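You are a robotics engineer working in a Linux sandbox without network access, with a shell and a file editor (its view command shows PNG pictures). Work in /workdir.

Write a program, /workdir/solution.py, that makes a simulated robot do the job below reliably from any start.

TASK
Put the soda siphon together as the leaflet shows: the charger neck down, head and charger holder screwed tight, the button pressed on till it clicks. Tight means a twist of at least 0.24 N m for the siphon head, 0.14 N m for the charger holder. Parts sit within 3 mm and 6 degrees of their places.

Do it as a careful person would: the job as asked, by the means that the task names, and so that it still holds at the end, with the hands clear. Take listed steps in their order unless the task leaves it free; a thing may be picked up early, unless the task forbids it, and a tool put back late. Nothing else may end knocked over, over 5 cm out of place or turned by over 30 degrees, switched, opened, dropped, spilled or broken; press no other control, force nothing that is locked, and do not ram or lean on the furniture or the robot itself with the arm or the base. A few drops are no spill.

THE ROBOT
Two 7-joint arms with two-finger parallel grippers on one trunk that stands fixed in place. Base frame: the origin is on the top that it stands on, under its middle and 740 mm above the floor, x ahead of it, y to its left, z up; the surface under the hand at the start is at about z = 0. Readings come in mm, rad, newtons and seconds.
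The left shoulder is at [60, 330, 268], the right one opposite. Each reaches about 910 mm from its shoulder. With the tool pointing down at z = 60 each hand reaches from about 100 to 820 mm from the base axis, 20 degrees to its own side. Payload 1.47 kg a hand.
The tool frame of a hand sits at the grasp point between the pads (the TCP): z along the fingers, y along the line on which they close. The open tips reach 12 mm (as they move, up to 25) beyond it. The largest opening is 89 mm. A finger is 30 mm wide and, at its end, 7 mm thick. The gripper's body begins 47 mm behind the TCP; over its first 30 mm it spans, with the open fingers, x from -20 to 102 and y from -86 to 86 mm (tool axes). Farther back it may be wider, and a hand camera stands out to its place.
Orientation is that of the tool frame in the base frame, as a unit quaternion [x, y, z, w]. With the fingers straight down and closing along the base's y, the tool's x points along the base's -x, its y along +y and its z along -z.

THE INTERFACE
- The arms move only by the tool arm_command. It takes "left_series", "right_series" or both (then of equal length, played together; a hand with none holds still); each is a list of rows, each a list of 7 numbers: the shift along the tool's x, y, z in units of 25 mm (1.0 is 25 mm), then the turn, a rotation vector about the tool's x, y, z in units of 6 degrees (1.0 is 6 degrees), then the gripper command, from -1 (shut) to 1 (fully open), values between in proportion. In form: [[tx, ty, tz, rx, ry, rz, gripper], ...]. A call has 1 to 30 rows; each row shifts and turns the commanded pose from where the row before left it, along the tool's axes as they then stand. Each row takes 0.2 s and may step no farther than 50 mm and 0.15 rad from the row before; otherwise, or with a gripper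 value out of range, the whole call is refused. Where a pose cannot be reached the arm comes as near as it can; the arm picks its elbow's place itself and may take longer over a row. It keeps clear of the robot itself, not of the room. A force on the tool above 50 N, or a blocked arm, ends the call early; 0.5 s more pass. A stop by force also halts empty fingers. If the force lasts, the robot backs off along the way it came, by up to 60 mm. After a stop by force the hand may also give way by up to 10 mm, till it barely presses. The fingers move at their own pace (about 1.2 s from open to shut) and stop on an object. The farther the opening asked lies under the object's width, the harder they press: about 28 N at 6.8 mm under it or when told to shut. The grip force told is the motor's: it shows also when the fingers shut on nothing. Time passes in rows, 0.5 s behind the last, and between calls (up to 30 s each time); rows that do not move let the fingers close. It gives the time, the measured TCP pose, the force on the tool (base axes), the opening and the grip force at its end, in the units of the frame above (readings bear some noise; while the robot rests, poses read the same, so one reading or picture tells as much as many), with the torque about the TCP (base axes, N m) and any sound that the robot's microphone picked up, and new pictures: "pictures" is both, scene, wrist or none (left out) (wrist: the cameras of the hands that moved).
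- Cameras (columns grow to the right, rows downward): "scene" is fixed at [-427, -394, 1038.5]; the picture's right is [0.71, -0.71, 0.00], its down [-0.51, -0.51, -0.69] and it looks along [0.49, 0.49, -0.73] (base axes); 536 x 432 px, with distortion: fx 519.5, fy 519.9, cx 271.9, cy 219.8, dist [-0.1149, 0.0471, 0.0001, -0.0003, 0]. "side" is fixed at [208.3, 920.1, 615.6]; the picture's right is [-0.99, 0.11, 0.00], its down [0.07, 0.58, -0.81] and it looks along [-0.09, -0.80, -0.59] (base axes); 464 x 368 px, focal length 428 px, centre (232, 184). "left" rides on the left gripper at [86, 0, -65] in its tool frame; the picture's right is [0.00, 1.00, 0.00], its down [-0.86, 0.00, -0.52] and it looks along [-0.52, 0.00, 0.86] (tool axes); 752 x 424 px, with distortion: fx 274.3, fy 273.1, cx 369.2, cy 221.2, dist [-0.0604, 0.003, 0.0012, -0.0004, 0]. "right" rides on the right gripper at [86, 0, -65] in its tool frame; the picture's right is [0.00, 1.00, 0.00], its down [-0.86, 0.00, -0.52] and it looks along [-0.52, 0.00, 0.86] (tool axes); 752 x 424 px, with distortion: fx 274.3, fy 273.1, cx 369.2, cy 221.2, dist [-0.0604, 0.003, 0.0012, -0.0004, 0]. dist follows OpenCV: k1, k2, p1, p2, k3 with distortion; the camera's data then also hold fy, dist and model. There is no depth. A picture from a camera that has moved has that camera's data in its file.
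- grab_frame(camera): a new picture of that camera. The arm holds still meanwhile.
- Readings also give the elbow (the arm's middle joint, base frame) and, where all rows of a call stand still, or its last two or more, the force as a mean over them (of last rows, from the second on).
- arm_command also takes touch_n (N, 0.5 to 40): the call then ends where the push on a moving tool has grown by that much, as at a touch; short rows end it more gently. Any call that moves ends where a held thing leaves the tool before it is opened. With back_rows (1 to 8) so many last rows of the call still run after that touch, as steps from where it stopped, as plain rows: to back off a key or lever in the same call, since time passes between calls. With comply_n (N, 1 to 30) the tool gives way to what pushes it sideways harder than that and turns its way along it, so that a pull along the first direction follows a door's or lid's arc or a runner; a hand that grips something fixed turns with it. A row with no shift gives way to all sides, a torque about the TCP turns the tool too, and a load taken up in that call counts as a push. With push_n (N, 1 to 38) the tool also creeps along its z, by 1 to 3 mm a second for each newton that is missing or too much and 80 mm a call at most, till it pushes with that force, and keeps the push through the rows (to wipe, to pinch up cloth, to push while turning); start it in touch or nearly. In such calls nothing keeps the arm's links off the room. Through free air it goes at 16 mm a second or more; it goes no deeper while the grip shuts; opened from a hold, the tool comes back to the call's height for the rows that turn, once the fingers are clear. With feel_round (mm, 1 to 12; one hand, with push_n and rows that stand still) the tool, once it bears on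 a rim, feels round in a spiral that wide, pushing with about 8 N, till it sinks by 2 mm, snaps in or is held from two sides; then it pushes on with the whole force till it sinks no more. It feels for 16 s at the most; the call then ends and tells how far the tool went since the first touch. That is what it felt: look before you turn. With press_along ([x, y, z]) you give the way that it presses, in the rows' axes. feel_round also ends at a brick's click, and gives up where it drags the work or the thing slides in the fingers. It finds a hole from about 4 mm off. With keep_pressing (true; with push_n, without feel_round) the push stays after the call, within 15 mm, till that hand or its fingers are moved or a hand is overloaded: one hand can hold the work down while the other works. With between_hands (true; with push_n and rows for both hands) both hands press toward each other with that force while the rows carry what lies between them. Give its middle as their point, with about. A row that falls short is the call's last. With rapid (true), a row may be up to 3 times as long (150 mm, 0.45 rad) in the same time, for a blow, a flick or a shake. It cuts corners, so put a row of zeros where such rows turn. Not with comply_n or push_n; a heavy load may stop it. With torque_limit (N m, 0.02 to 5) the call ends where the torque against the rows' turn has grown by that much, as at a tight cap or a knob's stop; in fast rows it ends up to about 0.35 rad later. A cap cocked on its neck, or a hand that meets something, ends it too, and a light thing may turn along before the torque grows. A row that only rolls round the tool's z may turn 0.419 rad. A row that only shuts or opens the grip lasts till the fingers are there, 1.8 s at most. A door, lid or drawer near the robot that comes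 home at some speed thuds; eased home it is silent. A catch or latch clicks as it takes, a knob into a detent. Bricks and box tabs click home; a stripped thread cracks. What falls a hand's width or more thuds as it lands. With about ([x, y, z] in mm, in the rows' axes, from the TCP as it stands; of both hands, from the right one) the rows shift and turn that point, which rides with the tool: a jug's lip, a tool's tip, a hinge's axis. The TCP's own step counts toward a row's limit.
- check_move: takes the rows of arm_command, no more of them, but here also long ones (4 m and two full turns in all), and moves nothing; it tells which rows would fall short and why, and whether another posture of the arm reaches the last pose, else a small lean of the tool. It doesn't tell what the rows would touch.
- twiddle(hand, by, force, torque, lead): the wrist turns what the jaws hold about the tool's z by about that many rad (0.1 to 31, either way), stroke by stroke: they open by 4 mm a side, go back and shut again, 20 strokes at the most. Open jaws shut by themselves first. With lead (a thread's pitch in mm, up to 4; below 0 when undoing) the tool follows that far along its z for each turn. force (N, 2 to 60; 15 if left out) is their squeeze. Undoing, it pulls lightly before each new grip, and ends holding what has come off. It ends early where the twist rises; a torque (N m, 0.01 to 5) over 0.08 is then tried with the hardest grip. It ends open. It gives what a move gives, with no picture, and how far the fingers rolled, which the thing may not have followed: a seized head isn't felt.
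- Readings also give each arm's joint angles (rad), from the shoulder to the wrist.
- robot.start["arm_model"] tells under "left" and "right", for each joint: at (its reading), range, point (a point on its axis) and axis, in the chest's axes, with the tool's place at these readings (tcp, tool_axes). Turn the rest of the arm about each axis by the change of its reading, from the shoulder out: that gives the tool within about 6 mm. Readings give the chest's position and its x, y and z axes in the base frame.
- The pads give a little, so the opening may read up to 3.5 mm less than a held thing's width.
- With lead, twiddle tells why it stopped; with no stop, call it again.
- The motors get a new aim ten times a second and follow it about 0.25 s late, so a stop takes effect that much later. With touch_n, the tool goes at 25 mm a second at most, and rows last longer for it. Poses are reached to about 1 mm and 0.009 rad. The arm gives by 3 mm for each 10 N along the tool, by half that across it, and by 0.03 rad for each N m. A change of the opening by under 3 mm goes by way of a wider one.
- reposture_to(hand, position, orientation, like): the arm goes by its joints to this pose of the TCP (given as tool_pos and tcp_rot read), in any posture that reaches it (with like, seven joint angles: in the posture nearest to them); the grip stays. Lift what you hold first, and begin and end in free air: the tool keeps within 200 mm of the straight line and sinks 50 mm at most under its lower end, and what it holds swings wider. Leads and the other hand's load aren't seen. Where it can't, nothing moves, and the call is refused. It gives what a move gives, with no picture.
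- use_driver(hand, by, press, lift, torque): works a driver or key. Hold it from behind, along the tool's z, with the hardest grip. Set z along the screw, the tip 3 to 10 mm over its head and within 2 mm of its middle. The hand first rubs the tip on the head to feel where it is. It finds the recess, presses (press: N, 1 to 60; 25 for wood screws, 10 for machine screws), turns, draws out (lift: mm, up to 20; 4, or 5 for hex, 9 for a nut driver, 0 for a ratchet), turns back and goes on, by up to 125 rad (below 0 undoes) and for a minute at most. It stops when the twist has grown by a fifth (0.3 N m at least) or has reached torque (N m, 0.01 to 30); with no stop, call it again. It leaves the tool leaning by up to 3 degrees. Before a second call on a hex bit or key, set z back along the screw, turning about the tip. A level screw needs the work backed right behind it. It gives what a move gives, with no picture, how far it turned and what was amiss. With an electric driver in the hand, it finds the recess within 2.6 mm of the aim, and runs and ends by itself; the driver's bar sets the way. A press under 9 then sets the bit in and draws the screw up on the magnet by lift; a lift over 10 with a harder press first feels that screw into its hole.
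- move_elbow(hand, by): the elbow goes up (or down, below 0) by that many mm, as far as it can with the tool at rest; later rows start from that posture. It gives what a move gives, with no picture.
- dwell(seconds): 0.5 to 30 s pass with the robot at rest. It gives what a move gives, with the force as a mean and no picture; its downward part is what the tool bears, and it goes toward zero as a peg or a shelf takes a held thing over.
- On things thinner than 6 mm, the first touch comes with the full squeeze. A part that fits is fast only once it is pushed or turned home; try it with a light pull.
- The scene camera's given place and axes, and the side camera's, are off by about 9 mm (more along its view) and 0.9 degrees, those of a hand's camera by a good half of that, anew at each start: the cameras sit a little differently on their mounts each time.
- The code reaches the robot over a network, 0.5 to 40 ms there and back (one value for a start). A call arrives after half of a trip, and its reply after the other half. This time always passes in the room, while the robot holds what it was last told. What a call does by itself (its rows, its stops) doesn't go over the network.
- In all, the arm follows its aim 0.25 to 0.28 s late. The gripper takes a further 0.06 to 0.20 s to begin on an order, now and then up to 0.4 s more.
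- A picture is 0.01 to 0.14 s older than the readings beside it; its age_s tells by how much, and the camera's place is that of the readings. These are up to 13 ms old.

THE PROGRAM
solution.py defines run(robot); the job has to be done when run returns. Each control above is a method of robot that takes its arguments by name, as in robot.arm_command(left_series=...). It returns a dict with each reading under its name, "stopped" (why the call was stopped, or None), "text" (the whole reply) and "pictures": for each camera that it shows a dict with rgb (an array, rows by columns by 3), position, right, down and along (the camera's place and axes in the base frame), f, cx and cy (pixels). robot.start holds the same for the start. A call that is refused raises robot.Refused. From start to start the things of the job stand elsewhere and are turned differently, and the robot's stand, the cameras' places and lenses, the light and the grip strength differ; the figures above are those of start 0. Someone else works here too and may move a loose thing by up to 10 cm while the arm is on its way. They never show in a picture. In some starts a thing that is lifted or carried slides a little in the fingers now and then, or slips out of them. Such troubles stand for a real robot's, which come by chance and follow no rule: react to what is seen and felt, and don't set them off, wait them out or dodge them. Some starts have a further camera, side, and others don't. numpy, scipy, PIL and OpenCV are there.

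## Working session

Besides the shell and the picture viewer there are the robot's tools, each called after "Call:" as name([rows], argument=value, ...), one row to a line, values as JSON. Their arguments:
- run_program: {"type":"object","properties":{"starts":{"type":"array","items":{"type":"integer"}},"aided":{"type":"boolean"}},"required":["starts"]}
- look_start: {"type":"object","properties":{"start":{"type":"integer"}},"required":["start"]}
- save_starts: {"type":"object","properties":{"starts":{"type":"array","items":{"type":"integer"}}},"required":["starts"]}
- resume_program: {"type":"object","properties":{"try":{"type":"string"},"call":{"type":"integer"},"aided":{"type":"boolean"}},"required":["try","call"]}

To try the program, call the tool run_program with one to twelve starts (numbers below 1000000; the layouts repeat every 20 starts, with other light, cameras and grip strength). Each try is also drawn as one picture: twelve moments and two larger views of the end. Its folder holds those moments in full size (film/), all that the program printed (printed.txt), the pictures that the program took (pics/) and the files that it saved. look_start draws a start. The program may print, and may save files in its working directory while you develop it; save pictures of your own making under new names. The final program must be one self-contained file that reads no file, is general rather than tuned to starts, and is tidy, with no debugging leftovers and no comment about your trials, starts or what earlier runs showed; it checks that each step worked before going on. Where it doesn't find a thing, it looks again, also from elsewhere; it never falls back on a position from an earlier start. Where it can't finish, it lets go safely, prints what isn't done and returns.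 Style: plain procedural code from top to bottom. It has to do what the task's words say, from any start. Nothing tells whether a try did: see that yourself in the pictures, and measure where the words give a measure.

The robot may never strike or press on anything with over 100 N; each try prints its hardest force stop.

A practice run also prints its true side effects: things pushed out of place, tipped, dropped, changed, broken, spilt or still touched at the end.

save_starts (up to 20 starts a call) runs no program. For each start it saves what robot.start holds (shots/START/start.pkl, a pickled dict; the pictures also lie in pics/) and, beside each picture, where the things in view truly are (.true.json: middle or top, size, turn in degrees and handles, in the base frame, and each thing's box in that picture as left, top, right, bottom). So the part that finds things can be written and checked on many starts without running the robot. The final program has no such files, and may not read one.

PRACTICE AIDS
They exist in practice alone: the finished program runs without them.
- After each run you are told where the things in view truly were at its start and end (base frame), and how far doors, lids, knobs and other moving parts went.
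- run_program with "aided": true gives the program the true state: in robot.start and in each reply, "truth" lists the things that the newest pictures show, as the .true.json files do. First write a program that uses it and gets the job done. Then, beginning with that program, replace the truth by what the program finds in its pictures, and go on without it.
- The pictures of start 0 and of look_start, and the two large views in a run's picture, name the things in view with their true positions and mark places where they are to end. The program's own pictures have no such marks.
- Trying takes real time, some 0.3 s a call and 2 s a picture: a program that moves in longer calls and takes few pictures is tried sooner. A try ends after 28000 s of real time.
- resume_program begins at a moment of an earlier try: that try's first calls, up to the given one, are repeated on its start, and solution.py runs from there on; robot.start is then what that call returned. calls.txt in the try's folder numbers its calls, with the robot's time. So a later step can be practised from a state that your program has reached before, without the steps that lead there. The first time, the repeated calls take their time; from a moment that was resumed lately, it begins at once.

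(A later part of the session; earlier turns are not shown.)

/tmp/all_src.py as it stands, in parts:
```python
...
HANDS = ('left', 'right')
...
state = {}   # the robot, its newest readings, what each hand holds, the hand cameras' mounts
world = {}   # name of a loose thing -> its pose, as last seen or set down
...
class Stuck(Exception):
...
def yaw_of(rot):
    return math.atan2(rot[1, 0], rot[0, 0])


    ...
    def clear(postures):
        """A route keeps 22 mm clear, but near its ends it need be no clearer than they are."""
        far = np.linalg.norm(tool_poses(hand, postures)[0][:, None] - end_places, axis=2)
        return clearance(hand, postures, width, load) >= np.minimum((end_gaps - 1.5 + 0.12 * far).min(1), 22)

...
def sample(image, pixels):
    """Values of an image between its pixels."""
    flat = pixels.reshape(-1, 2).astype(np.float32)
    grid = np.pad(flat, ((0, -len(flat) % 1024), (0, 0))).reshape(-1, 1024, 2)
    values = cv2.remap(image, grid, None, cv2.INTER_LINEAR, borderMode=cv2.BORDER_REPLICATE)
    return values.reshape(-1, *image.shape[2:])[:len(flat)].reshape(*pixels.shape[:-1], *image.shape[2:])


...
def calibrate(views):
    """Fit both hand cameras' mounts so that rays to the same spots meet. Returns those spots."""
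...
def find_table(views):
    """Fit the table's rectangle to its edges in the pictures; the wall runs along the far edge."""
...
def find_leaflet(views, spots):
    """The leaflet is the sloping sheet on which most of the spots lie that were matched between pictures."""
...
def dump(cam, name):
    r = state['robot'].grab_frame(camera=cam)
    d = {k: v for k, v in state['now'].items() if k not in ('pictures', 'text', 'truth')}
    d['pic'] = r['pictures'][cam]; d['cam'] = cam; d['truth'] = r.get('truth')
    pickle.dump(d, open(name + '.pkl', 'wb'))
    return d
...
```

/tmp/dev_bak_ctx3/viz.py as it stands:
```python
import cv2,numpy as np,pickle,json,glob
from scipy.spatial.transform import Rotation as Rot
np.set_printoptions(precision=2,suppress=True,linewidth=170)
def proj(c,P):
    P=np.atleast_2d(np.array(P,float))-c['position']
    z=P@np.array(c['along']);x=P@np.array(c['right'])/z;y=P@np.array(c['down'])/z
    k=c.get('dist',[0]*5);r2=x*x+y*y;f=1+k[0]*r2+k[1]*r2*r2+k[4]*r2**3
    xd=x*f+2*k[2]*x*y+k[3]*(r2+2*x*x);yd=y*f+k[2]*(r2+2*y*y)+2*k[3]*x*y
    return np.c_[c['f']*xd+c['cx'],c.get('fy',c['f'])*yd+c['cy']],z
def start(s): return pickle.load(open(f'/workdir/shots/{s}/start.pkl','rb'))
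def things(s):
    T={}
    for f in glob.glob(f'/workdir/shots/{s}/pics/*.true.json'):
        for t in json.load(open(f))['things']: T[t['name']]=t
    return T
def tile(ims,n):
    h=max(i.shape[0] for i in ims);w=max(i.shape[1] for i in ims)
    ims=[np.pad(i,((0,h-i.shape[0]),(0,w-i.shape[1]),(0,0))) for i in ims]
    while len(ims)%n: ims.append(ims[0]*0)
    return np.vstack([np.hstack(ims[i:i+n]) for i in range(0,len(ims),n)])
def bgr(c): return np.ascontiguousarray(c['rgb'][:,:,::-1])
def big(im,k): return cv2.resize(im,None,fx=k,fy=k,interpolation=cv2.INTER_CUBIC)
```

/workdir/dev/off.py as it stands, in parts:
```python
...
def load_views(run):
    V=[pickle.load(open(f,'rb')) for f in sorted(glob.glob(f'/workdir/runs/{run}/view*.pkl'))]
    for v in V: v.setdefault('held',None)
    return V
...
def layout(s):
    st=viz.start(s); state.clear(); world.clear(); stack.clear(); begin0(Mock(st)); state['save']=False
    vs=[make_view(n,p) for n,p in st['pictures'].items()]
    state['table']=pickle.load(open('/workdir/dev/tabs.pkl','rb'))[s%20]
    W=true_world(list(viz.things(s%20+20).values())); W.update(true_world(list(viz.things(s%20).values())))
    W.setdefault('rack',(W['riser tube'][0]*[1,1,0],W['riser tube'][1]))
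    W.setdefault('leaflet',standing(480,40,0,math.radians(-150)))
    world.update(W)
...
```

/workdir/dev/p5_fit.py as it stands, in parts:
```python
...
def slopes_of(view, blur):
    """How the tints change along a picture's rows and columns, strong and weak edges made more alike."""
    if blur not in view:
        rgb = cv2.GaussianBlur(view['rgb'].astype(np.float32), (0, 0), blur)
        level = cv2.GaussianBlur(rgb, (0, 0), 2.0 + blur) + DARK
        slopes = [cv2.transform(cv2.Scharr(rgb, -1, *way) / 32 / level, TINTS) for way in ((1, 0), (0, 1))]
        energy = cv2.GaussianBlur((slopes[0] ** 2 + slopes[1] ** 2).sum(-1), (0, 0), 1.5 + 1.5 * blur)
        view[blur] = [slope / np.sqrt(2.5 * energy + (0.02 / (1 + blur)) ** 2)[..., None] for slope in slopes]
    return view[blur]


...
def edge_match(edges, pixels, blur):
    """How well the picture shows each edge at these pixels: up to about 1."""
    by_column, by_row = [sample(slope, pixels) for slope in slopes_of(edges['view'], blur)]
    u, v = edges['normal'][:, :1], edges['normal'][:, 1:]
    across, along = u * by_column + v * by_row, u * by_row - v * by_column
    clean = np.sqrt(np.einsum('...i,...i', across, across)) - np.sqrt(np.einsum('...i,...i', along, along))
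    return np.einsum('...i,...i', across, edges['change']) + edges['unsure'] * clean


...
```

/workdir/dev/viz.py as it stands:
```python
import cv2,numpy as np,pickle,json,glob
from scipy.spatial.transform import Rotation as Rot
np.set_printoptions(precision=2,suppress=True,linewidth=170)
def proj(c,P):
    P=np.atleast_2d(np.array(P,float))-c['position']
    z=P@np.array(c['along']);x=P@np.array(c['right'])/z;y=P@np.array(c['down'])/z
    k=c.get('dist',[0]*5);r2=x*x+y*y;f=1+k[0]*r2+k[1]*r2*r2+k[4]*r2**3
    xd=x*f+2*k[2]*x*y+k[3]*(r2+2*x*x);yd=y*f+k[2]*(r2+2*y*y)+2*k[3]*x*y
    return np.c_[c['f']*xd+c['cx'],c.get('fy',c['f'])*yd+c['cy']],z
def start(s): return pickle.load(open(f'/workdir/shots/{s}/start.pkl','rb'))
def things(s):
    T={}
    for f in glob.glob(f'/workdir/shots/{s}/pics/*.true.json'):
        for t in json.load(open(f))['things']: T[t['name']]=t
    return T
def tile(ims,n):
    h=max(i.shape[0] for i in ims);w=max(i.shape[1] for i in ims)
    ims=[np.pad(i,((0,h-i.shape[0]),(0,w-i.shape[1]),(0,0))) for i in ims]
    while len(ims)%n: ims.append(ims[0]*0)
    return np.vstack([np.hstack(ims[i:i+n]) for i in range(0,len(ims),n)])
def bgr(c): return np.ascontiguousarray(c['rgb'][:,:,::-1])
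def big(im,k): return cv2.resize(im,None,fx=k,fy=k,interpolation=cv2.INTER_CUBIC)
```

```bash
cd /workdir; cat dev/p9_job.py dev/devlog.py
```

```text
# ---------------------------------------------------------------- taking and placing

def holding(name):
    return next((hand for hand in HANDS if state['load'][hand] and state['load'][hand][0] == name), None)


def close_on(hand, name, width):
    """Shut the fingers, and check by their opening that they have the part."""
    wide = state['width'][hand]
    set_fingers(hand, 0.0)
    log('  shut on', name, opening_of(hand), state['now'][hand + '_gripper_force'], np.array(state['now'][hand + '_ft_force']))  #DEV
    if abs(opening_of(hand) - width) > 4.5:
        set_fingers(hand, wide)
        raise Trouble(f'the fingers missed the {name}')


def draw_back(hand):
    """Lead a hand out the way it came in."""
    poses, state['way back'][hand] = state['way back'][hand], []
    for pose in reversed(poses):
        slide(hand, pose, 12.0)


def fetch(name):
    """Take a part, with a last look from close by, and lift it clear."""
    way = set_out(plan_fetching, name)
    hand, before = way['hand'], world[name]
    move = look_at(hand, name)[1]
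    if tilt_of(before[1]) < 0.1:
        move = world[name][0] - before[0], np.eye(3)
    path = [compose(move, pose) for pose in way['path']]
    state['way back'][hand] = path[:1]
    slide(hand, path[1], within=1.5)
    for k in range(2, len(path)):
        state['way back'][hand] = path[:k]
        if feel_toward(hand, path[k], 5.0) and np.linalg.norm(tool_of(hand)[0] - path[-1][0]) > 2:
            raise Trouble(f'the fingers touched something by the {name}')
    close_on(hand, name, way['part'])
    planned, real = [compose(invert(tool), world[name]) for tool in (path[-1], tool_of(hand))]
    state['load'][hand] = name, (real[0] * [1, 0, 1] + planned[0] * [0, 1, 0], real[1])
    del world[name]
    draw_back(hand)


def load_pose(hand):
    return compose(tool_of(hand), state['load'][hand][1])


def carrying(hand, spot, height):
    """The tool's pose with the held part upright at a height over a spot, turned no more than needed."""
    return compose(standing(*spot[:2], height, yaw_of(load_pose(hand)[1])), invert(state['load'][hand][1]))


def heard(*sounds):
    return any(sound in state['heard'] for sound in sounds)


def lower(hand, name):
    """Lower the held part till it bears on its seat. Where it lands on a rim, try again a little aside."""
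    foot, touch = seat_of(name)
    goes_over = {'gasket': 'riser tube', 'head': 'gasket'}.get(name)
    entry = compose(world['bottle'], stack[goes_over])[0] if goes_over else foot
    first = state['dice'].uniform(0, 2 * math.pi)
    for k, radius in enumerate((0.0, 1.3, 1.5, 1.8, 2.3, 2.8)):
        aside = radius * heading(first + 2.4 * k)
        slide(hand, carrying(hand, entry + aside, touch + 5), within=0.5)
        state['heard'] = ''
        if not (feel_toward(hand, carrying(hand, foot + 0.5 * aside, foot[2] - 1.5), 3.0, 2.0 if name == 'button' else 3.5)
                or feel_toward(hand, shifted(tool_of(hand), -6 * UP), 2.0, 1.0)):
            raise Trouble(f'there is nothing under the {name}')
        short = load_pose(hand)[0][2] - foot[2]
        log('  lowered', name, 'short %.1f' % short, 'aside', (load_pose(hand)[0] - foot)[:2], np.array(state['now'][hand + '_ft_force']), state['heard'])  #DEV
        if press_on(hand) if name == 'button' else name == 'bottle' or short < SEAT[name][2]:
            return
        slide(hand, shifted(tool_of(hand), UP * (touch + 5 - load_pose(hand)[0][2])), 10.0)
    raise Trouble(f'the {name} does not go in')


def press_on(hand):
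    """Press the button down, gently enough not to tip the bottle. Returns whether it clicked."""
    if not heard('snap', 'click') and load_pose(hand)[0][2] < SEAT['button'][1] - 3:
        feel_toward(hand, shifted(tool_of(hand), -5 * UP), 7.0, 1.0)
    return heard('snap', 'click')


def let_go(hand):
    """Open the fingers; returns the pose that the part had."""
    pose = load_pose(hand)
    state['last seen'][state['load'][hand][0]], state['load'][hand] = pose[0], None
    set_fingers(hand, min(opening_of(hand) + PLAY, WIDEST))
    return pose


def lay_down(hand):
    """Put the held part down on a free spot."""
    way = set_out(plan_laying, hand)
    state['way back'][hand] = way['path'][:1]
    slide(hand, way['path'][1])
    feel_toward(hand, shifted(way['path'][2], -UP), 2.0, 2.0)
    let_go(hand)
    draw_back(hand)


def move_bottle(hand):
    """Stand the held bottle on its site."""
    way = set_out(plan_placing, 'bottle', hand, state['load'][hand][1])
    measure_load(take_view(hand))
    state['way back'][hand] = way['path'][1:2]
    slide(hand, way['path'][1])
    lower(hand, 'bottle')
    place, rot = let_go(hand)
    world['bottle'], state['site'] = standing(*place[:2], 0.0, yaw_of(rot)), None
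    state['way back'][hand] = [shifted(tool_of(hand), 60 * UP)]
    draw_back(hand)


def put_on(hand):
    """Put the held part on its seat, let go, and see that it sits there."""
    name = state['load'][hand][0]
    way = set_out(plan_placing, name, hand, state['load'][hand][1])
    before = world['bottle'][0]
    measure_load(look_at(hand, 'bottle')[0])
    if not fit_to_seat(name, state['load'][hand][1], opening_of(hand)):
        raise Trouble(f'the {name} sits badly in the fingers')
    path = [shifted(pose, world['bottle'][0] - before) for pose in way['path']]
    state['way back'][hand] = path[:2]
    slide(hand, path[1])
    lower(hand, name)
    rot = let_go(hand)[1]
    if name == 'head':
        world['bottle'] = standing(*world['bottle'][0], yaw_of(rot))
    stack[name] = standing(*SEAT[name][0])
    draw_back(hand)
    confirm(name, look_at(hand, 'bottle')[0])
    if name == 'button' and heard('pop'):
        world[name] = compose(world['bottle'], stack.pop(name))
        raise Trouble('the button came off again')
    print(f'The {name} is in place.')


# ---------------------------------------------------------------- checking the siphon

def look_down_on_bottle():
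    hand = set_out(plan_looking)['hand']
    return look_at(hand, 'bottle')[0]


def measure_seated(name, view):
    """Where a part's foot is in the bottle's frame, if it shows at or over its seat; otherwise None."""
    noted = stack.pop(name)
    doubts = level_doubts(1.0) + [[0, 0, 3.0, 0, 0, 0]]
    pose, match = fit_widely(name, view, compose(world['bottle'], noted), doubts, [2.0, 2.0, 4.0])
    log_fit('seated', name, pose, match)  #DEV
    stack[name] = noted
    return compose(invert(world['bottle']), pose)[0] if match > 0.3 else None


def is_seated(name, foot):
    """Whether a part with its foot here sits on its seat, or on its thread."""
    lowest, highest = THREAD.get(name, SEAT[name][0][2:])[0], SEAT[name][0][2]
    return foot is not None and np.linalg.norm((foot - SEAT[name][0])[:2]) < 4 and lowest - 6 < foot[2] < highest + 4


def confirm(name, view=None):
    """See that a part sits on its seat, if need be with a second look. One that does not is taken off the stack."""
    foot = view and measure_seated(name, view)
    if not is_seated(name, foot):
        foot = measure_seated(name, look_down_on_bottle())
    if not is_seated(name, foot):
        rot = stack.pop(name)[1]
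        if foot is not None:
            world[name] = compose(world['bottle'], (foot, rot))
        raise Trouble(f'the {name} is not on its seat')
    if name in ('riser tube', 'gasket'):
        stack[name] = standing(*foot[:2], SEAT[name][0][2])
    return foot


def recover(name):
    """Find a thing that has gone. A part that was lost over the bottle may have fallen into place."""
    spot = state['last seen'][name]
    if name not in ('bottle', 'button') and spot[2] > 20 and np.linalg.norm((spot - world['bottle'][0])[:2]) < 20:
        for hand in HANDS:
            park(hand)
        state['last seen'][name], stack[name] = spot * [1, 1, 0], standing(*SEAT[name][0])
        confirm(name)
    else:
        search(name)
    if name == 'bottle' and 'head' not in stack:
        choose_site()


# ---------------------------------------------------------------- screwing

def grip_for_turning(hand, name, yaw, higher=5.0):
    slide(hand, turning_pose(name, yaw, stack[name][0][2] + higher), 10.0, within=1.2)
    close_on(hand, name, GRASP[name][1])


def turn(hand, name, angle, step, **options):
    """Roll the gripped part on by an angle, or till the twist rises. Returns how far it went, and whether it was stopped."""
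    before = yaw_of(tool_of(hand)[1])
    stopped = play(hand, roll_rows(hand, angle, step) + still_rows(hand, 3 * (step < 0.05)), **options)
    place, rot = tool_of(hand)
    if opening_of(hand) < GRASP[name][1] - 6 or np.linalg.norm((place - world['bottle'][0])[:2]) > 8:
        raise Trouble(f'the fingers lost the {name}')
    world['bottle'] = place * [1, 1, 0], world['bottle'][1]
    turned = (before - yaw_of(rot) + 0.3) % (2 * math.pi) - 0.3
    log('  turned %.2f of %.2f' % (turned, angle), 'z %.1f' % place[2], np.array(state['now'][hand + '_ft_force']), 'T', state['now'][hand + '_wrist_torque'][2])  #DEV
    return turned, bool(stopped)


def ease_off(hand, name):
    """Take the push off, then open the fingers."""
    push = max(state['now'][hand + '_ft_force'][2], 0.0)
    play(hand, [[0.0, 0.0, -0.4 * push / 25, 0.0, 0.0, 0.0, -1.0]])
    set_fingers(hand, GRASP[name][1] + PLAY - 4)


def roll_back(hand, name, yaw, angle):
    """Roll the open fingers back, clear of what is under them."""
    slide(hand, turning_pose(name, yaw - angle, stack[name][0][2] + 5), within=2.0)
    if play(hand, roll_rows(hand, -angle, 0.35)):
        raise Trouble(f'the {hand} hand was stopped on its way')


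def look_from_above(hand, name, yaw):
    """Rise off a part that is being turned, and find anew where the siphon stands, where its spout points and how high the part is."""
    slide(hand, turning_pose(name, yaw, stack[name][0][2] + 60))
    set_fingers(hand, GRASP[name][1] + PLAY + 16)
    view = take_view(hand)
    pose, match = fit_standing('bottle', [view], world['bottle'][0], 3.0)
    log_fit('above', 'bottle', pose, match)  #DEV
    if match < SHOWS:
        state['last seen']['bottle'] = world.pop('bottle')[0]
        raise Trouble('the bottle is not where it was')
    world['bottle'] = pose
    foot = measure_seated(name, view)
    if not is_seated(name, foot):
        confirm(name)
        raise Trouble(f'the {name} did not show well')
    stack[name] = standing(0, 0, np.clip(foot[2], THREAD[name][0], SEAT[name][0][2]))
    set_fingers(hand, GRASP[name][1] + PLAY - 4)


def run_down(hand, name, yaw, stroke):
    """Screw a part down, stroke by stroke, till it sits. A light push keeps the bottle from turning along."""
    seat = THREAD[name][0]
    to_go = (stack[name][0][2] - seat) / PITCH * 2 * math.pi
    for _ in range(round(1.5 * to_go / stroke) + 3):
        grip_for_turning(hand, name, yaw)
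        play(hand, still_rows(hand, 3), push_n=11)
        turned, stopped = turn(hand, name, stroke, 0.25, push_n=11, torque_limit=0.11)
        to_go -= 0.9 * turned
        stack[name] = standing(0, 0, seat + max(to_go, 0) * PITCH / (2 * math.pi))
        ease_off(hand, name)
        roll_back(hand, name, yaw, turned)
        if to_go < (5 if stopped else -5):
            return


def spin_spout_from(hand, name, yaw, side, stroke):
    """Turn the whole siphon on the table till a hand that comes from a side has room under the spout."""
    for _ in range(3):
        past = (side - yaw_of(world['bottle'][1])) % (2 * math.pi)
        if SPOUT_ROOM < past < 2 * math.pi - SPOUT_ROOM - 0.7:
            return
        grip_for_turning(hand, name, yaw)
        turned = turn(hand, name, min((2.4 - past) % (2 * math.pi), stroke), 0.2)[0]
        ease_off(hand, name)
        roll_back(hand, name, yaw, turned)
        look_from_above(hand, name, yaw)


def hold_bottle(hand, beside):
    way = set_out(plan_hold, hand, beside, yaw_of(world['bottle'][1]))
    state['way back'][hand] = way['path'][:1]
    slide(hand, way['path'][1], within=1.5)
    state['way back'][hand] = way['path'][:2]
    if feel_toward(hand, way['path'][2], 6.0, 5.0):
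        raise Trouble('the fingers touched something by the bottle')
    close_on(hand, 'bottle', 59.5)


def tighten(hand, name, push):
    """Turn the part on in small steps till the wrist reads the twist that it is to have. Returns the twist that it bore."""
    wanted, twists = THREAD[name][2], []
    play(hand, still_rows(hand, 5), push_n=push)
    for _ in range(24):
        step = 0.0 if twists and twists[-1] > wanted - 0.02 else 0.05
        turn(hand, name, step, 0.025, push_n=push)
        twists.append(abs(state['now'][hand + '_wrist_torque'][2]))
        if len(twists) > 2 and np.mean(twists[-3:]) > wanted - 0.03:
            break
    return max(np.convolve(twists, np.ones(3) / 3))


def screw_tight(name):
    """Screw a part down and tighten it, with the other hand on the bottle or else pressing it hard on the table."""
    way = set_out(plan_screwing, name)
    hand, helper, yaw = way['hand'], other_hand(way['hand']), yaw_of(-way['path'][0][1])
    state['way back'][hand] = way['path'][:1]
    look_from_above(hand, name, yaw)
    for _ in range(3):
        run_down(hand, name, yaw, way['stroke'])
        look_from_above(hand, name, yaw)
        if stack[name][0][2] < THREAD[name][0] + 2.5:
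            break
    else:
        raise Trouble(f'the {name} does not screw down')
    stack[name] = standing(0, 0, THREAD[name][0])
    if way['hold']:
        spin_spout_from(hand, name, yaw, yaw_of(way['hold']['path'][-1][1]), way['stroke'])
        hold_bottle(helper, way['postures'][1])
        look_from_above(hand, name, yaw)
    grip_for_turning(hand, name, yaw, 0.0)
    twist = tighten(hand, name, {'head': 25, 'holder': 6}[name] if way['hold'] else {'head': 36, 'holder': 20}[name])
    ease_off(hand, name)
    slide(hand, shifted(tool_of(hand), 45 * UP))
    set_fingers(helper, WIDEST)
    draw_back(helper)
    look_from_above(hand, name, yaw)
    state['way back'][hand] = []
    if twist < THREAD[name][3]:
        raise Trouble(f'the {name} did not come tight')
    stack[name] = standing(0, 0, THREAD[name][0])
    state['tight'].append(name)
    print(f'The {name} is screwed on with {twist:.2f} N m.')


# ---------------------------------------------------------------- the job

def is_done(name):
    return name in stack and (name not in THREAD or name in state['tight'])


def do_next_step(name):
    """Do what is due next for a part, or first for the bottle if that is not standing where it should."""
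    if holding('bottle') or 'bottle' not in world or tilt_of(world['bottle'][1]) > 0.1 or state['site'] is not None:
        name = 'bottle'
    hand = holding(name)
    if name in stack:
        screw_tight(name)
    elif not hand:
        (fetch if name in world else recover)(name)
    elif not (fit_to_seat(*state['load'][hand], opening_of(hand)) and (state['tried'] or plan_placing(name, hand, state['load'][hand][1]))):
        lay_down(hand)
    else:
        (move_bottle if name == 'bottle' else put_on)(hand)


def get_clear():
    """After a trouble: open the empty hands and lead both out the way they came in."""
    for hand in HANDS:
        try:
            if state['load'][hand] is None and state['width'][hand] == 0:
                push = np.clip(state['now'][hand + '_ft_force'][2], 0, 40)
                slide(hand, shifted(tool_of(hand), 0.4 * push * UP))
                set_fingers(hand, min(max(opening_of(hand), 26) + PLAY, WIDEST))
            draw_back(hand)
        except Trouble as trouble:
            print(f'While drawing back, {trouble}.')


def assemble(name):
    """Work on a part, step by step and through troubles, till it is done."""
    for _ in range(30):
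        if is_done(name):
            return
        try:
            do_next_step(name)
            state['tried'].clear()
        except Trouble as trouble:
            print(f'Trouble: {trouble}.')
            log('^')  #DEV
            get_clear()
    raise Stuck(f'too much went wrong with the {name}')


def check_button():
    """See that the button is still on after the turning, and press it on again if not."""
    try:
        confirm('button')
    except Trouble as trouble:
        print(f'Trouble: {trouble}.')
        assemble('button')


def finish():
    """Put down what is still held, and draw both arms up."""
    for hand in HANDS:
        try:
            if state['load'][hand]:
                lay_down(hand)
            park(hand)
        except Trouble as trouble:
            print(f'At the end, {trouble}.')


def run(robot):
    for known in (state, world, stack):
        known.clear()
    state.update({'robot': robot, 'now': robot.start, 'dice': np.random.default_rng(0), 'mount': {}, 'heard': '',
                  'width': dict.fromkeys(HANDS, WIDEST), 'load': dict.fromkeys(HANDS), 'last seen': {}, 'tried': [], 'tight': [],
                  'trail': {hand: [] for hand in HANDS}, 'way back': {hand: [] for hand in HANDS}})
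    views = [make_view(name, picture) for name, picture in robot.start['pictures'].items()]
    [keep_view(view, robot.start) for view in views]  #DEV
    try:
        take_stock(views)
        choose_site()
        for name in ORDER:
            assemble(name)
        check_button()
        print('The siphon is assembled.')
    except Stuck as reason:
        print(f'Stopped, because {reason}. Not done: ' + ', '.join(name for name in ORDER if not is_done(name)) + '.')
    finish()


import pickle, time
np.set_printoptions(precision=2, suppress=True, linewidth=200)
def log(*a):
    print('[%.0f]' % state['now']['time_s'], *a)
def log_call(hand):
    now = state['now']
    extra = [l for l in now['text'].split('\n') if l and not l.startswith(('time_s', 'left_', 'right_', 'chest', 'left joints', 'right joints', 'stops so far', 'hardest press', 'stopped', 'The force', 'truth'))]
    if now['stopped'] or extra or state.get('verbose'):
        log('  call', hand, np.array(now[hand + '_tool_pos']), 'F', np.array(now[hand + '_ft_force']), 'Tz', now[hand + '_wrist_torque'][2], 'w', now[hand + '_opening'], now[hand + '_gripper_force'], (now['stopped'] or '')[:90], str(extra or '')[:200])
def log_posture(hand, like):
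    if np.abs(like - joints_of(hand)).max() > 0.3:
        log('  POSTURE differs', like, joints_of(hand))
def true_off(name, pose):
    t = state.get('fresh', {}).get(name)
    if t is None: return ''
    return 'off truth %s' % (pose[0] - t[0]) + (' yaw %.0f' % math.degrees((yaw_of(pose[1]) - yaw_of(t[1]) + math.pi) % (2 * math.pi) - math.pi) if name == 'head' else '') + ' true tilt %s' % state['tilts'].get(name)
def log_found(name, match):
    t = state.get('truth', {}).get(name)
    log('found', name, world[name][0], '%.2f' % match, '' if t is None else 'off %s' % (world[name][0] - t[0]))
def log_fit(what, name, pose, match):
    log(' ', what, name, pose[0], '%.2f' % match, true_off(name, pose), 'head ' + true_off('head', compose(pose, stack['head'])) if name == 'bottle' and 'head' in stack else '')
def log_load(name, before, pose, match, rot):
    log('  load', name, 'slid', (pose[0] - before[0]) @ rot, 'swung %.1f' % np.degrees(turn_of(pose[1] @ before[1].T) @ rot[:, 1]), '%.2f' % match, true_off(name, pose), '| before', true_off(name, before))
LONG = {'bottle': 'siphon bottle', 'level tube': 'level tube', 'riser tube': 'riser tube', 'gasket': 'gasket ring', 'head': 'siphon head', 'button': 'push button', 'charger': 'gas charger', 'holder': 'charger holder', 'rack': 'tube holder', 'leaflet': 'soda siphon leaflet'}
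def true_world(truth):
    out = {}
    for t in truth or []:
        for short, long in LONG.items():
            if t['name'] == long:
                yaw = math.radians(t['yaw']); c = np.array(t['centre'], float)
                if short == 'head': c = c - 27.5 * heading(yaw)
                out[short] = standing(c[0], c[1], t['foot_top_z'][0], yaw)
    return out
def dump(cam, name):
    r = state['robot'].grab_frame(camera=cam)
    d = {k: v for k, v in state['now'].items() if k not in ('pictures', 'text', 'truth')}
    d['pic'] = r['pictures'][cam]; d['cam'] = cam; d['truth'] = r.get('truth')
    pickle.dump(d, open(name + '.pkl', 'wb'))
    return d
def show(d, *names):
    for t in d.get('truth') or []:
        if any(n in t['name'] for n in names): log('   truth', t['name'], t['centre'], t['yaw'], t['tilt'], t['foot_top_z'])
def begin0(robot):
    state.update(robot=robot, now=robot.start, width={h: WIDEST for h in HANDS}, load={h: None for h in HANDS}, dice=np.random.default_rng(0), mount={}, trail={h: [] for h in HANDS}, heard=''); state.update({'keep above': 0.0, 'tried': [], 'tight': [], 'site': None, 'last seen': {}, 'way back': {h: [] for h in HANDS}})
def keep_view(view, reply={}):
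    state['fresh'] = true_world(reply.get('truth')); state['truth'] = {**state.get('truth', {}), **state['fresh']}
    state['tilts'] = {k: t['tilt'] for k, v in LONG.items() for t in reply.get('truth') or [] if t['name'] == v}
    state['nview'] = state.get('nview', 0) + 1
    if state.get('save', True):
        pickle.dump({k: v for k, v in view.items()} | {'n': state['nview'], 't': state['now']['time_s'], 'mounts': dict(state['mount']), 'world': dict(world), 'stack': dict(stack), 'load': dict(state['load']), 'tag': state.get('tag'), 'truth': dict(state['truth']), 'raw truth': reply.get('truth')}, open('view%03d.pkl' % state['nview'], 'wb'))
```

```bash
cd /workdir; for s in 23 29 39 21; do echo == $s; ls runs/025_start$s | head -30 | tr '\n' ' '; tail -5 runs/025_start$s/calls.txt; tail -12 runs/025_start$s/printed.txt; done; for s in 20 24 25 26 28 30 32; do echo == $s; grep -E "Trouble|screwed|POSTURE|no route|refused|left the|site " runs/025_start$s/printed.txt | cut -c1-200; done
```

```text
== 23
calls.txt film film.png pics printed.txt solution.py view001.pkl view002.pkl view003.pkl view004.pkl view005.pkl view006.pkl view007.pkl view008.pkl view009.pkl view010.pkl view011.pkl view012.pkl view013.pkl view014.pkl view015.pkl view016.pkl 38 68.8 s reposture_to
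39 68.8 s grab_frame
40 70.5 s reposture_to
41 72.2 s reposture_to
42 74.4 s reposture_to
[74] calibration 2953 1228 median miss 0.21416941194507833 [ 3.61  5.77  7.84  0.31  0.14  0.13  2.61 -2.67  2.31  0.62  0.09  0.22] [0.45 0.37 0.41 0.05 0.05 0.03 0.16 0.19 0.18 0.02 0.02 0.02]
[74] leaflet 509 [3.61 0.93 0.  ] 0.12377034183096075
[74] rack 968 [-0.17  4.49  0.  ] 0.6904528435681484
[74] found bottle [ 283.02 -324.38    0.  ] 0.67 off [ 0.02 -0.38  0.  ]
== 29
calls.txt film film.png pics printed.txt solution.py view001.pkl view002.pkl view003.pkl view004.pkl view005.pkl view006.pkl view007.pkl view008.pkl view009.pkl view010.pkl view011.pkl view012.pkl view013.pkl view014.pkl view015.pkl view016.pkl 34 56.0 s grab_frame
35 57.5 s reposture_to
36 58.8 s reposture_to
37 60.2 s reposture_to
38 61.7 s reposture_to
[62] calibration 2931 1256 median miss 0.16487674140870912 [ 1.5   7.14  1.75 -0.9  -0.19 -0.65  2.19  0.05  0.02  0.59 -0.35 -0.1 ] [0.18 0.31 0.37 0.03 0.02 0.02 0.19 0.2  0.38 0.03 0.02 0.03]
[62] leaflet 352 [-56.29 -66.14   0.  ] 0.05701781382970532
[62] rack 1038 [4.87 1.15 0.  ] 0.7264025632973946
[62] found bottle [267.53 303.22   0.  ] 0.65 off [0.53 0.22 0.  ]
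[62] found head [  52.48 -155.63    0.  ] 0.59 off [0.32 0.78 0.  ]
[62] found gasket [168.63 255.22   0.  ] 0.71 off [0.63 0.22 0.  ]
== 39
calls.txt film film.png pics printed.txt solution.py view001.pkl view002.pkl view003.pkl view004.pkl view005.pkl view006.pkl view007.pkl view008.pkl view009.pkl view010.pkl view011.pkl view012.pkl view013.pkl view014.pkl view015.pkl view016.pkl 34 58.2 s reposture_to
35 58.2 s grab_frame
36 59.9 s reposture_to
37 61.4 s reposture_to
38 63.0 s reposture_to
[63] calibration 2338 1044 median miss 0.213993319548057 [ 0.73  2.21  6.25  0.43 -0.24  0.36  2.99  2.35 -4.48  0.57  0.06  0.44] [0.21 0.3  0.32 0.03 0.02 0.02 0.43 0.43 0.32 0.04 0.04 0.03]
[63] leaflet 328 [  0.65 -18.47   0.  ] 0.38235215715464654
[63] rack 960 [2.76 0.29 0.  ] 0.6152703048446724
[63] found bottle [102.73 233.07   0.  ] 0.70 off [-0.27  1.07  0.  ]
== 21
pics printed.txt solution.py view001.pkl view002.pkl view003.pkl view004.pkl view005.pkl view006.pkl view007.pkl view008.pkl view009.pkl view010.pkl view011.pkl view012.pkl view013.pkl view014.pkl view015.pkl view016.pkl [48] calibration 2952 1260 median miss 0.23846244184387114 [-3.65  0.27 10.21  0.51  0.18  0.62  2.8   3.07  9.   -0.61  0.39  0.54] [0.35 0.37 0.3  0.04 0.03 0.02 0.36 0.32 0.36 0.04 0.04 0.02]
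[48] leaflet 519 [19.35 -2.47  0.  ] 0.43327568238895753
[48] rack 995 [-0.42  2.72  0.  ] 0.641978566881182
[48] found bottle [ 221.45 -380.64    0.  ] 0.65 off [-0.55  0.36  0.  ]
[48] found head [ 358.07 -388.06   -0.  ] 0.65 off [-0.42  0.43 -0.  ]
[48] found gasket [ 176.95 -506.87    0.  ] 0.66 off [-0.05  0.13  0.  ]
[48] found charger [251.9  238.92   0.  ] 0.71 off [-0.1  -0.08  0.  ]
[48] found button [ 163.28 -141.25    0.  ] 0.71 off [-0.72  0.75  0.  ]
[48] found holder [ 223.65 -190.26    0.  ] 0.56 off [-0.35 -0.26  0.  ]
[48] found level tube [178.65 279.25   0.  ] 0.59 off [-0.35 -0.75  0.  ]
[48] found riser tube [113.79 131.12   6.  ] 0.51 off [-0.21  0.12  0.  ]
[48] site None 22.27311493009981 [('level tube', ('right', 22)), ('riser tube', ('right', 28)), ('gasket', ('right', 28)), ('head', ('right', 35)), ('right', 16), ('button', ('right', 26)), ('charger', ('right', 36)), ('holder', ('right', 29)), ('right', 26)]
== 20
[63] site None 24.75492978230486 [('level tube', ('left', 19)), ('riser tube', ('left', 19)), ('gasket', ('left', 36)), ('head', ('right', 21)), ('left', 26), ('button', ('right', 19)), ('charger', ('
The head is screwed on with 0.38 N m.
[723]   call left [220.7  -5.7 103.8] F [ 0.5  0.4 -0.2] Tz -0.01 w 0.0 22.2 stopped in row 1 (left hand): the held thing left the tool; the commanded pose is now the  
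Trouble: the holder left the fingers.
The holder is screwed on with 0.23 N m.
== 24
[24]   POSTURE differs [ 1.2  -0.02  0.02  1.55  0.26  1.75 -1.98] [ 0.83 -0.02  0.38  1.55  0.27  1.75 -1.99]
[26]   POSTURE differs [ 1.46 -0.    0.    1.63  0.2   1.75 -1.77] [ 0.95 -0.    0.51  1.63  0.2   1.75 -1.77]
[60] site None 21.705874188839307 [('level tube', ('left', 16)), ('riser tube', ('left', 35)), ('gasket', ('right', 26)), ('head', ('right', 36)), ('left', 27), ('button', ('left', 36)), ('charger', (
[132]   call left [314.7 558.8 197.3] F [ 0.8 -0.3  0.3] Tz 0.0 w 0.0 16.6 stopped in row 1 (left hand): the held thing left the tool; the commanded pose is now the  
Trouble: the riser tube left the fingers.
Trouble: the fingers missed the head.
Trouble: the head is not where it was.
The head is screwed on with 0.43 N m.
The holder is screwed on with 0.22 N m.
== 25
[52] site None 20.972117881527325 [('level tube', ('left', 33)), ('riser tube', ('right', 30)), ('gasket', ('right', 33)), ('head', ('right', 18)), ('left', 26), ('button', ('left', 15)), ('charger', 
The head is screwed on with 0.39 N m.
The holder is screwed on with 0.23 N m.
== 26
[66] site None 17.09518837177412 [('level tube', ('left', 23)), ('riser tube', ('left', 25)), ('gasket', ('left', 17)), ('head', ('left', 28)), ('left', 11), ('button', ('left', 17)), ('charger', ('le
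[262] no route left [ 0.69  0.27  1.1   2.14 -0.3   0.91 -0.02]
The head is screwed on with 0.39 N m.
The holder is screwed on with 0.23 N m.
== 28
[64] site None 20.783087324148948 [('level tube', ('right', 31)), ('riser tube', ('right', 35)), ('gasket', ('right', 20)), ('head', ('left', 29)), ('right', 24), ('button', ('right', 36)), ('charger'
Trouble: the gasket does not go in.
The head is screwed on with 0.40 N m.
The holder is screwed on with 0.23 N m.
== 30
[66] site None 21.381381249485038 [('level tube', ('left', 36)), ('riser tube', ('right', 35)), ('gasket', ('left', 15)), ('head', ('left', 36)), ('right', 27), ('button', ('left', 32)), ('charger', (
[212] no route left [ 1.4   0.26 -0.    2.18  0.32  0.53  2.18]
The head is screwed on with 0.38 N m.
Trouble: the fingers missed the button.
Trouble: the button is not where it was.
[719] no route left [ 0.86  0.34  1.19  1.81 -0.63  1.62  2.55]
The holder is screwed on with 0.23 N m.
== 32
[71] site None 26.213720198461626 [('level tube', ('left', 36)), ('riser tube', ('left', 35)), ('gasket', ('right', 36)), ('head', ('right', 24)), ('right', 27), ('button', ('left', 22)), ('charger', 
The head is screwed on with 0.40 N m.
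[612] no route right [1.22 0.3  0.2  2.23 0.64 0.18 2.18]
[788] refused right [ 51.3  211.17 135.19] [ 0.73  0.33  0.9   2.13 -0.53  0.62 -2.56] it found no way there; nothing moved
[816] no route right [ 1.11  0.04 -0.    1.67  0.02  1.68  0.05]
The holder is screwed on with 0.25 N m.tail: cannot open 'runs/025_start21/calls.txt' for reading: No such file or directory
```

```bash
cd /workdir; cat dev/off.py dev/mock.py; cat /tmp/t47.py
```

```text
import sys,glob,os,pickle,json
sys.path.insert(0,'/workdir/dev')
import viz
from viz import tile,big
_src=''.join(open(f).read() for f in sorted(glob.glob('/workdir/dev/p[0-9]*.py')))+open('/workdir/dev/devlog.py').read()
open('/tmp/all_src.py','w').write(_src)
exec(compile(_src,'/tmp/all_src.py','exec'))
def fresh(st):
    class R: start=st
    state.clear();world.clear(); stack.clear();begin0(R)
def old_view(f):
    d=pickle.load(open(f,'rb'));state['now']=d;v=make_view(d['cam'],d['pic']);v['file']=os.path.basename(f);return v
def bgr(v): return np.ascontiguousarray(v['rgb'][:,:,::-1])
exec(open('/workdir/dev/mock.py').read())
def load_views(run):
    V=[pickle.load(open(f,'rb')) for f in sorted(glob.glob(f'/workdir/runs/{run}/view*.pkl'))]
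    for v in V: v.setdefault('held',None)
    return V
def set_joints(v):
    state['now']=dict(state['now'])
    for h in HANDS: state['now'][h+'_joint angles']=list(v['joints'][h]); state['now'][h+'_opening']=v['openings'][h]
def layout(s):
    st=viz.start(s); state.clear(); world.clear(); stack.clear(); begin0(Mock(st)); state['save']=False
    vs=[make_view(n,p) for n,p in st['pictures'].items()]
    state['table']=pickle.load(open('/workdir/dev/tabs.pkl','rb'))[s%20]
    W=true_world(list(viz.things(s%20+20).values())); W.update(true_world(list(viz.things(s%20).values())))
    W.setdefault('rack',(W['riser tube'][0]*[1,1,0],W['riser tube'][1]))
    W.setdefault('leaflet',standing(480,40,0,math.radians(-150)))
    world.update(W)
def load_run(run, quiet=True):
    s=int(run.split('start')[1]); V=load_views(run)
    st=viz.start(s) if s<40 else viz.start(s%20)
    state.clear(); world.clear(); stack.clear(); begin0(Mock(st)); state['save']=False
    for v in V:
        if v['name'] in HANDS: state.setdefault(v['name']+' view',v)
    c=f'/tmp/cal_{run}.pkl'
    if os.path.exists(c): state['mount'],state['points'],state['table']=pickle.load(open(c,'rb'))
    else:
        S=[v for v in V if v['tag'] in ('start','survey')]; find_table(S[:4])
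        state['points']=calibrate([v for v in S if v['name'] in HANDS]); pickle.dump((state['mount'],state['points'],state['table']),open(c,'wb'))
    T={}
    for v in V[::-1]: T.update(v['truth'])
    if 'riser tube' in T: T.setdefault('rack',(T['riser tube'][0]*[1,1,0],T['riser tube'][1]))
    return V,T
def draw_fit(v,name,pose,k=4,size=110):
    e=outline(v,name,pose); c=project(v,middle_of(name,pose))[0]
    x0,y0=int(c[0])-size//2,int(c[1])-size//2
    im=cv2.warpAffine(bgr(v),np.array([[k,0,(-x0+.5)*k-.5],[0,k,(-y0+.5)*k-.5]]),(size*k,size*k),flags=cv2.INTER_CUBIC)
    if e:
        m=edge_match(e,e['pixels'],0.7)
        for p,q in zip(e['pixels'],m): cv2.circle(im,(int(((p[0]-x0+.5)*k-.5)*16),int(((p[1]-y0+.5)*k-.5)*16)),16,(0,255,0) if q>.4 else (255,255,0) if q>.1 else (255,0,255),-1,cv2.LINE_AA,4)
    return im
def at_view(run,n):
    v=pickle.load(open(f'/workdir/runs/{run}/view{n:03d}.pkl','rb'))
    s=int(run.split('start')[1]); layout(s%20)
    world.clear(); world.update(v['world']); stack.update(v['stack']); state['mount']=v['mounts']; state['load']=v['load']; set_joints(v)
    return v
def crop(v,c,size,k):
    x0,y0=int(c[0])-size[0]//2,int(c[1])-size[1]//2
    return cv2.warpAffine(bgr(v),np.array([[k,0,(-x0+.5)*k-.5],[0,k,(-y0+.5)*k-.5]]),(size[0]*k,size[1]*k),flags=cv2.INTER_CUBIC)
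# kinematic stand-in for the robot (dev only)
import copy
class Mock:
    class Refused(Exception): pass
    def __init__(s, start):
        s.start = start; s.now = {k: v for k, v in start.items() if k != 'pictures'}; s.now['stopped'] = None; s.now['text'] = ''; s.n = 0; s.hook = None
    def put(s, hand, q):
        p, r = tool_poses(hand, q[None]); s.now = dict(s.now)
        s.now[hand + '_joint angles'] = list(q); s.now[hand + '_tool_pos'] = list(p[0]); s.now[hand + '_tcp_rot'] = list(Rotation.from_matrix(r[0]).as_quat())
    def reposture_to(s, hand, position, orientation, like):
        d = np.abs(np.array(like) - s.now[hand + '_joint angles']).max(); s.put(hand, np.array(like)); s.now['time_s'] += 1 + d; s.n += 1; return s.now
    def grab_frame(s, camera):
        return {'pictures': {camera: s.start['pictures'][camera]}}
import sys; sys.path.insert(0,'/workdir/dev')
exec(open('/workdir/dev/off.py').read())
log=lambda *a:None
rng=np.random.default_rng(int(sys.argv[1])); t00=time.time()
while time.time()-t00<float(sys.argv[2]):
    s=int(rng.integers(20)); layout(s); k=int(rng.integers(7)); name=ORDER[k]
    if s==19 or any(n not in world for n in ORDER): continue
    for h in HANDS: state['robot'].put(h,park_postures(h)[0]); state['now']=state['robot'].now
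    for n in ORDER[:k]: del world[n]; stack[n]=standing(*SEAT[n][0])
    o=world.pop(name)[0]
    for _ in range(100):
        spot=(o+rng.uniform(0,1)*(world['bottle'][0]-o))*[1,1,0]+np.r_[rng.normal(size=2)*55,0]
        rest=RESTS[name][rng.integers(len(RESTS[name]))]
        if name=='gasket' and rng.uniform()<.8: rest=(0.,0.)
        pose=resting(name,spot,*rest,rng.uniform(0,6.3)); b=load_balls(name,pose)
        gap=(room_distance(b[:,:3])-b[:,3]).min()
        if gap>0 and on_table(spot,20): break
    world[name]=pose; t0=time.time(); way=plan_grasp(name); kind='direct'
    if not way: way=plan_grasp(name,True); kind='ANYHOW'
    t1=time.time(); extra=''
    if way:
        grip=compose(invert(way['path'][-1]),pose); h=way['hand']
        extra='%s r%.0f w%.0f world %.2f rel %.2f'%(h[0],way['rating'],way['part'],lean_in((0,way['path'][-1][1].T)),lean_in(grip))
        if kind=='ANYHOW':
            del world[name]; state['load'][h]=name,grip; state['now']=dict(state['now']); state['now'][h+'_opening']=way['part']
            w=plan_laying(h); extra+=' laying %s -> %s tilt %.2f %.0fs'%(np.round(laying(name,grip,way['part']),2),w and round(w['rating']),tilt_of(compose(w['path'][-1],grip)[1]) if w else 9,time.time()-t1)
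    print(s,name[:5],'t%.1f'%rest[0],spot[:2].round(),'gap %.0f'%gap,kind if way else 'NONE',extra,'%.0fs'%(t1-t0),flush=True)
```

```bash
cd /workdir; python - <<'E'
import re
p='dev/p5_fit.py'; s=open(p).read()
s=s.replace('''    """How the tints change along a picture's rows and columns, strong and weak edges made more alike."""''','''    """How the tints change along a picture's rows and columns, strong and weak edges made more alike; packed in bytes."""''')
s=s.replace('''        view[blur] = [slope / np.sqrt(2.5 * energy + (0.02 / (1 + blur)) ** 2)[..., None] for slope in slopes]
''','''        scale = 80 / np.sqrt(2.5 * energy + (0.02 / (1 + blur)) ** 2)[..., None]
        view[blur] = [np.clip(128.5 + scale * slope, 0, 255).astype(np.uint8) for slope in slopes]
''')
s=s.replace('''[sample(slope, pixels) for slope in slopes_of(edges['view'], blur)]''','''[(sample(slope, pixels) - np.float32(128)) / 80 for slope in slopes_of(edges['view'], blur)]''')
open(p,'w').write(s)
E
python /tmp/t50.py 025_start23
cat > /tmp/t51.py <<'E'
import sys; sys.path.insert(0,'/workdir/dev')
exec(open('/workdir/dev/off.py').read())
import glob
log=lambda *a:None
for run in sorted(os.path.basename(r) for r in glob.glob('/workdir/runs/025_*')):
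    V=load_views(run)[:16]; s=int(run.split('start')[1]); layout(s%20); world.clear(); T=V[-1]['truth']
    c=f'/tmp/cal2_{run}.pkl'; views=[v for v in V if v['name'] in HANDS]
    if not os.path.exists(c):
        find_table([v for v in V if v['t']<1]); spots=calibrate(views); pickle.dump((state['mount'],spots,state['table']),open(c,'wb'))
    state['mount'],spots,state['table']=pickle.load(open(c,'rb'))
    fp=fit_pose; got=[]
    def spy(*a,**k):
        r=fp(*a,**k); got.append((a[2],r)); return r
    fit_pose=spy; find_leaflet(views,spots); fit_pose=fp
    t=T.get('leaflet')
    if t is None: print(run,'no truth',got[0][0][0],got[0][1][0][0],got[0][1][1]); continue
    f=lambda p:'%s %.1f'%(((p[0]-t[0])@p[1])[:2].round(),np.degrees((yaw_of(p[1])-yaw_of(t[1])+.5*math.pi)%math.pi-.5*math.pi))
    print(run,'guess',f(got[0][0]),'fit',f(got[0][1][0]),'%.2f'%got[0][1][1],flush=True)
E
python /tmp/t51.py
```

```text
MEM import 98 [96, 46] cpu 2.1
MEM views 114 [114, 63] cpu 2.1
MEM table 169 [150, 95] cpu 4.1
[0] calibration 2953 1228 median miss 0.21416941194507833 [ 3.61  5.77  7.84  0.31  0.14  0.13  2.61 -2.67  2.31  0.62  0.09  0.22] [0.45 0.37 0.41 0.05 0.05 0.03 0.16 0.19 0.18 0.02 0.02 0.02]
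MEM cal 220 [175, 117] cpu 12.3
[0] leaflet 509 [18.38  7.73  0.  ] 0.35407172390475083
MEM leaflet 245 [245, 186] cpu 15.2
[0] rack 968 [-0.15  4.49  0.  ] 0.6909102615550513
[0] found bottle [ 283.05 -324.47    0.  ] 0.67 off [ 0.05 -0.47  0.  ]
[0] found head [ 170.76 -334.21    0.  ] 0.55 off [-0.12  0.23  0.  ]
[0] found gasket [ 233.89 -230.43    0.  ] 0.71 off [ 0.89 -0.43  0.  ]
[0] found charger [ 11.55 122.34   0.  ] 0.70 off [0.55 0.34 0.  ]
[0] found button [ 264.8  -125.96    0.  ] 0.76 off [0.8  0.04 0.  ]
[0] found holder [  94.78 -512.95    0.  ] 0.58 off [-0.22  0.05  0.  ]
[0] found level tube [ 146.92 -111.6     0.  ] 0.63 off [-0.08  0.4   0.  ]
[0] found riser tube [187.41 161.46   6.  ] 0.51 off [0.41 0.46 0.  ]
MEM standing 342 [325, 265] cpu 32.3
[0] site [361.59 105.66   0.  ] 15.752433544488646 [('level tube', ('left', 36)), ('riser tube', ('right', 26)), ('gasket', ('left', 27)), ('head', ('right', 8)), ('right', 26), ('button', ('right', 33)), ('charger', ('right', 33)), ('holder', ('right', 20)), ('right', 26)]
MEM site 342 [325, 265] cpu 63.1
025_start20 guess [-18. -36.] 1.0 fit [-10. -43.] 0.1 0.09
025_start21 guess [ -7. -19.] -2.0 fit [-5.  1.] -0.3 0.43
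025_start22 guess [ -8. -13.] -1.0 fit [-4.  1.] -0.6 0.36
025_start23 guess [ -1. -19.] 1.0 fit [-2.  1.] 0.4 0.35
025_start24 guess [ 15. -14.] 0.0 fit [-3.  1.] -0.3 0.40
025_start25 guess [-10. -25.] -3.0 fit [1. 2.] -0.3 0.36
025_start26 guess [-12. -18.] 1.0 fit [2. 1.] 0.5 0.36
025_start28 guess [ -2. -14.] -1.0 fit [-2.  1.] 0.5 0.36
025_start29 guess [-73. -34.] -8.0 fit [ 14. -27.] -9.1 0.06
025_start30 guess [ -3. -18.] 0.0 fit [-1.  1.] 0.1 0.46
025_start32 guess [-17. -19.] -3.0 fit [2. 2.] -0.4 0.39
025_start39 guess [ -8. -14.] -1.0 fit [3. 1.] -0.2 0.38
```

```bash
cd /workdir; cat > /tmp/t52.py <<'E'
import sys; sys.path.insert(0,'/workdir/dev')
exec(open('/workdir/dev/off.py').read())
import glob
ims=[]
for run in ['025_start20','025_start29','025_start23','025_start25']:
    V=load_views(run)[:16]; s=int(run.split('start')[1]); layout(s%20); world.clear(); T=V[-1]['truth']
    state['mount'],spots,state['table']=pickle.load(open(f'/tmp/cal2_{run}.pkl','rb'))
    t=T['leaflet']; L=(spots-t[0])@t[1]; print(run,t[0],np.degrees(yaw_of(t[1])),[x for v in V for x in v['raw truth'] or [] if 'leaflet' in x['name']][0])
    L=L[(np.abs(L[:,0])<260)&(np.abs(L[:,1])<200)]
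    im=np.full((340,900,3),255,np.uint8)
    cv2.rectangle(im,(200-96,300-265),(200+96,300),(0,0,255)); cv2.rectangle(im,(650-210,300-265),(650+210,300),(0,0,255))
    for x,y,z in L: cv2.circle(im,(int(200+y),int(300-z)),1,(0,0,0),-1); cv2.circle(im,(int(650+x),int(300-z)),1,(0,0,0),-1)
    ims.append(im)
cv2.imwrite('/workdir/v/a.png',np.vstack([np.hstack(ims[:2]),np.hstack(ims[2:])]))
E
python /tmp/t52.py
```

```text
025_start20 [513.  91.   0.] -94.0 {'name': 'soda siphon leaflet', 'centre': [513.0, 91.0, 133.0], 'size': [420.0, 193.0, 265.0], 'yaw': -94.0, 'tilt': 0, 'foot_top_z': [0.0, 265.0]}
025_start29 [511.  21.   0.] -127.00000000000001 {'name': 'soda siphon leaflet', 'centre': [511.0, 21.0, 133.0], 'size': [420.0, 193.0, 265.0], 'yaw': -127.0, 'tilt': 0, 'foot_top_z': [0.0, 265.0]}
025_start23 [ 518. -237.    0.] -69.0 {'name': 'soda siphon leaflet', 'centre': [518.0, -237.0, 133.0], 'size': [420.0, 193.0, 265.0], 'yaw': -69.0, 'tilt': 0, 'foot_top_z': [0.0, 265.0]}
025_start25 [ 536. -245.    0.] -100.0 {'name': 'soda siphon leaflet', 'centre': [536.0, -245.0, 133.0], 'size': [420.0, 193.0, 265.0], 'yaw': -100.0, 'tilt': 0, 'foot_top_z': [0.0, 265.0]}
```

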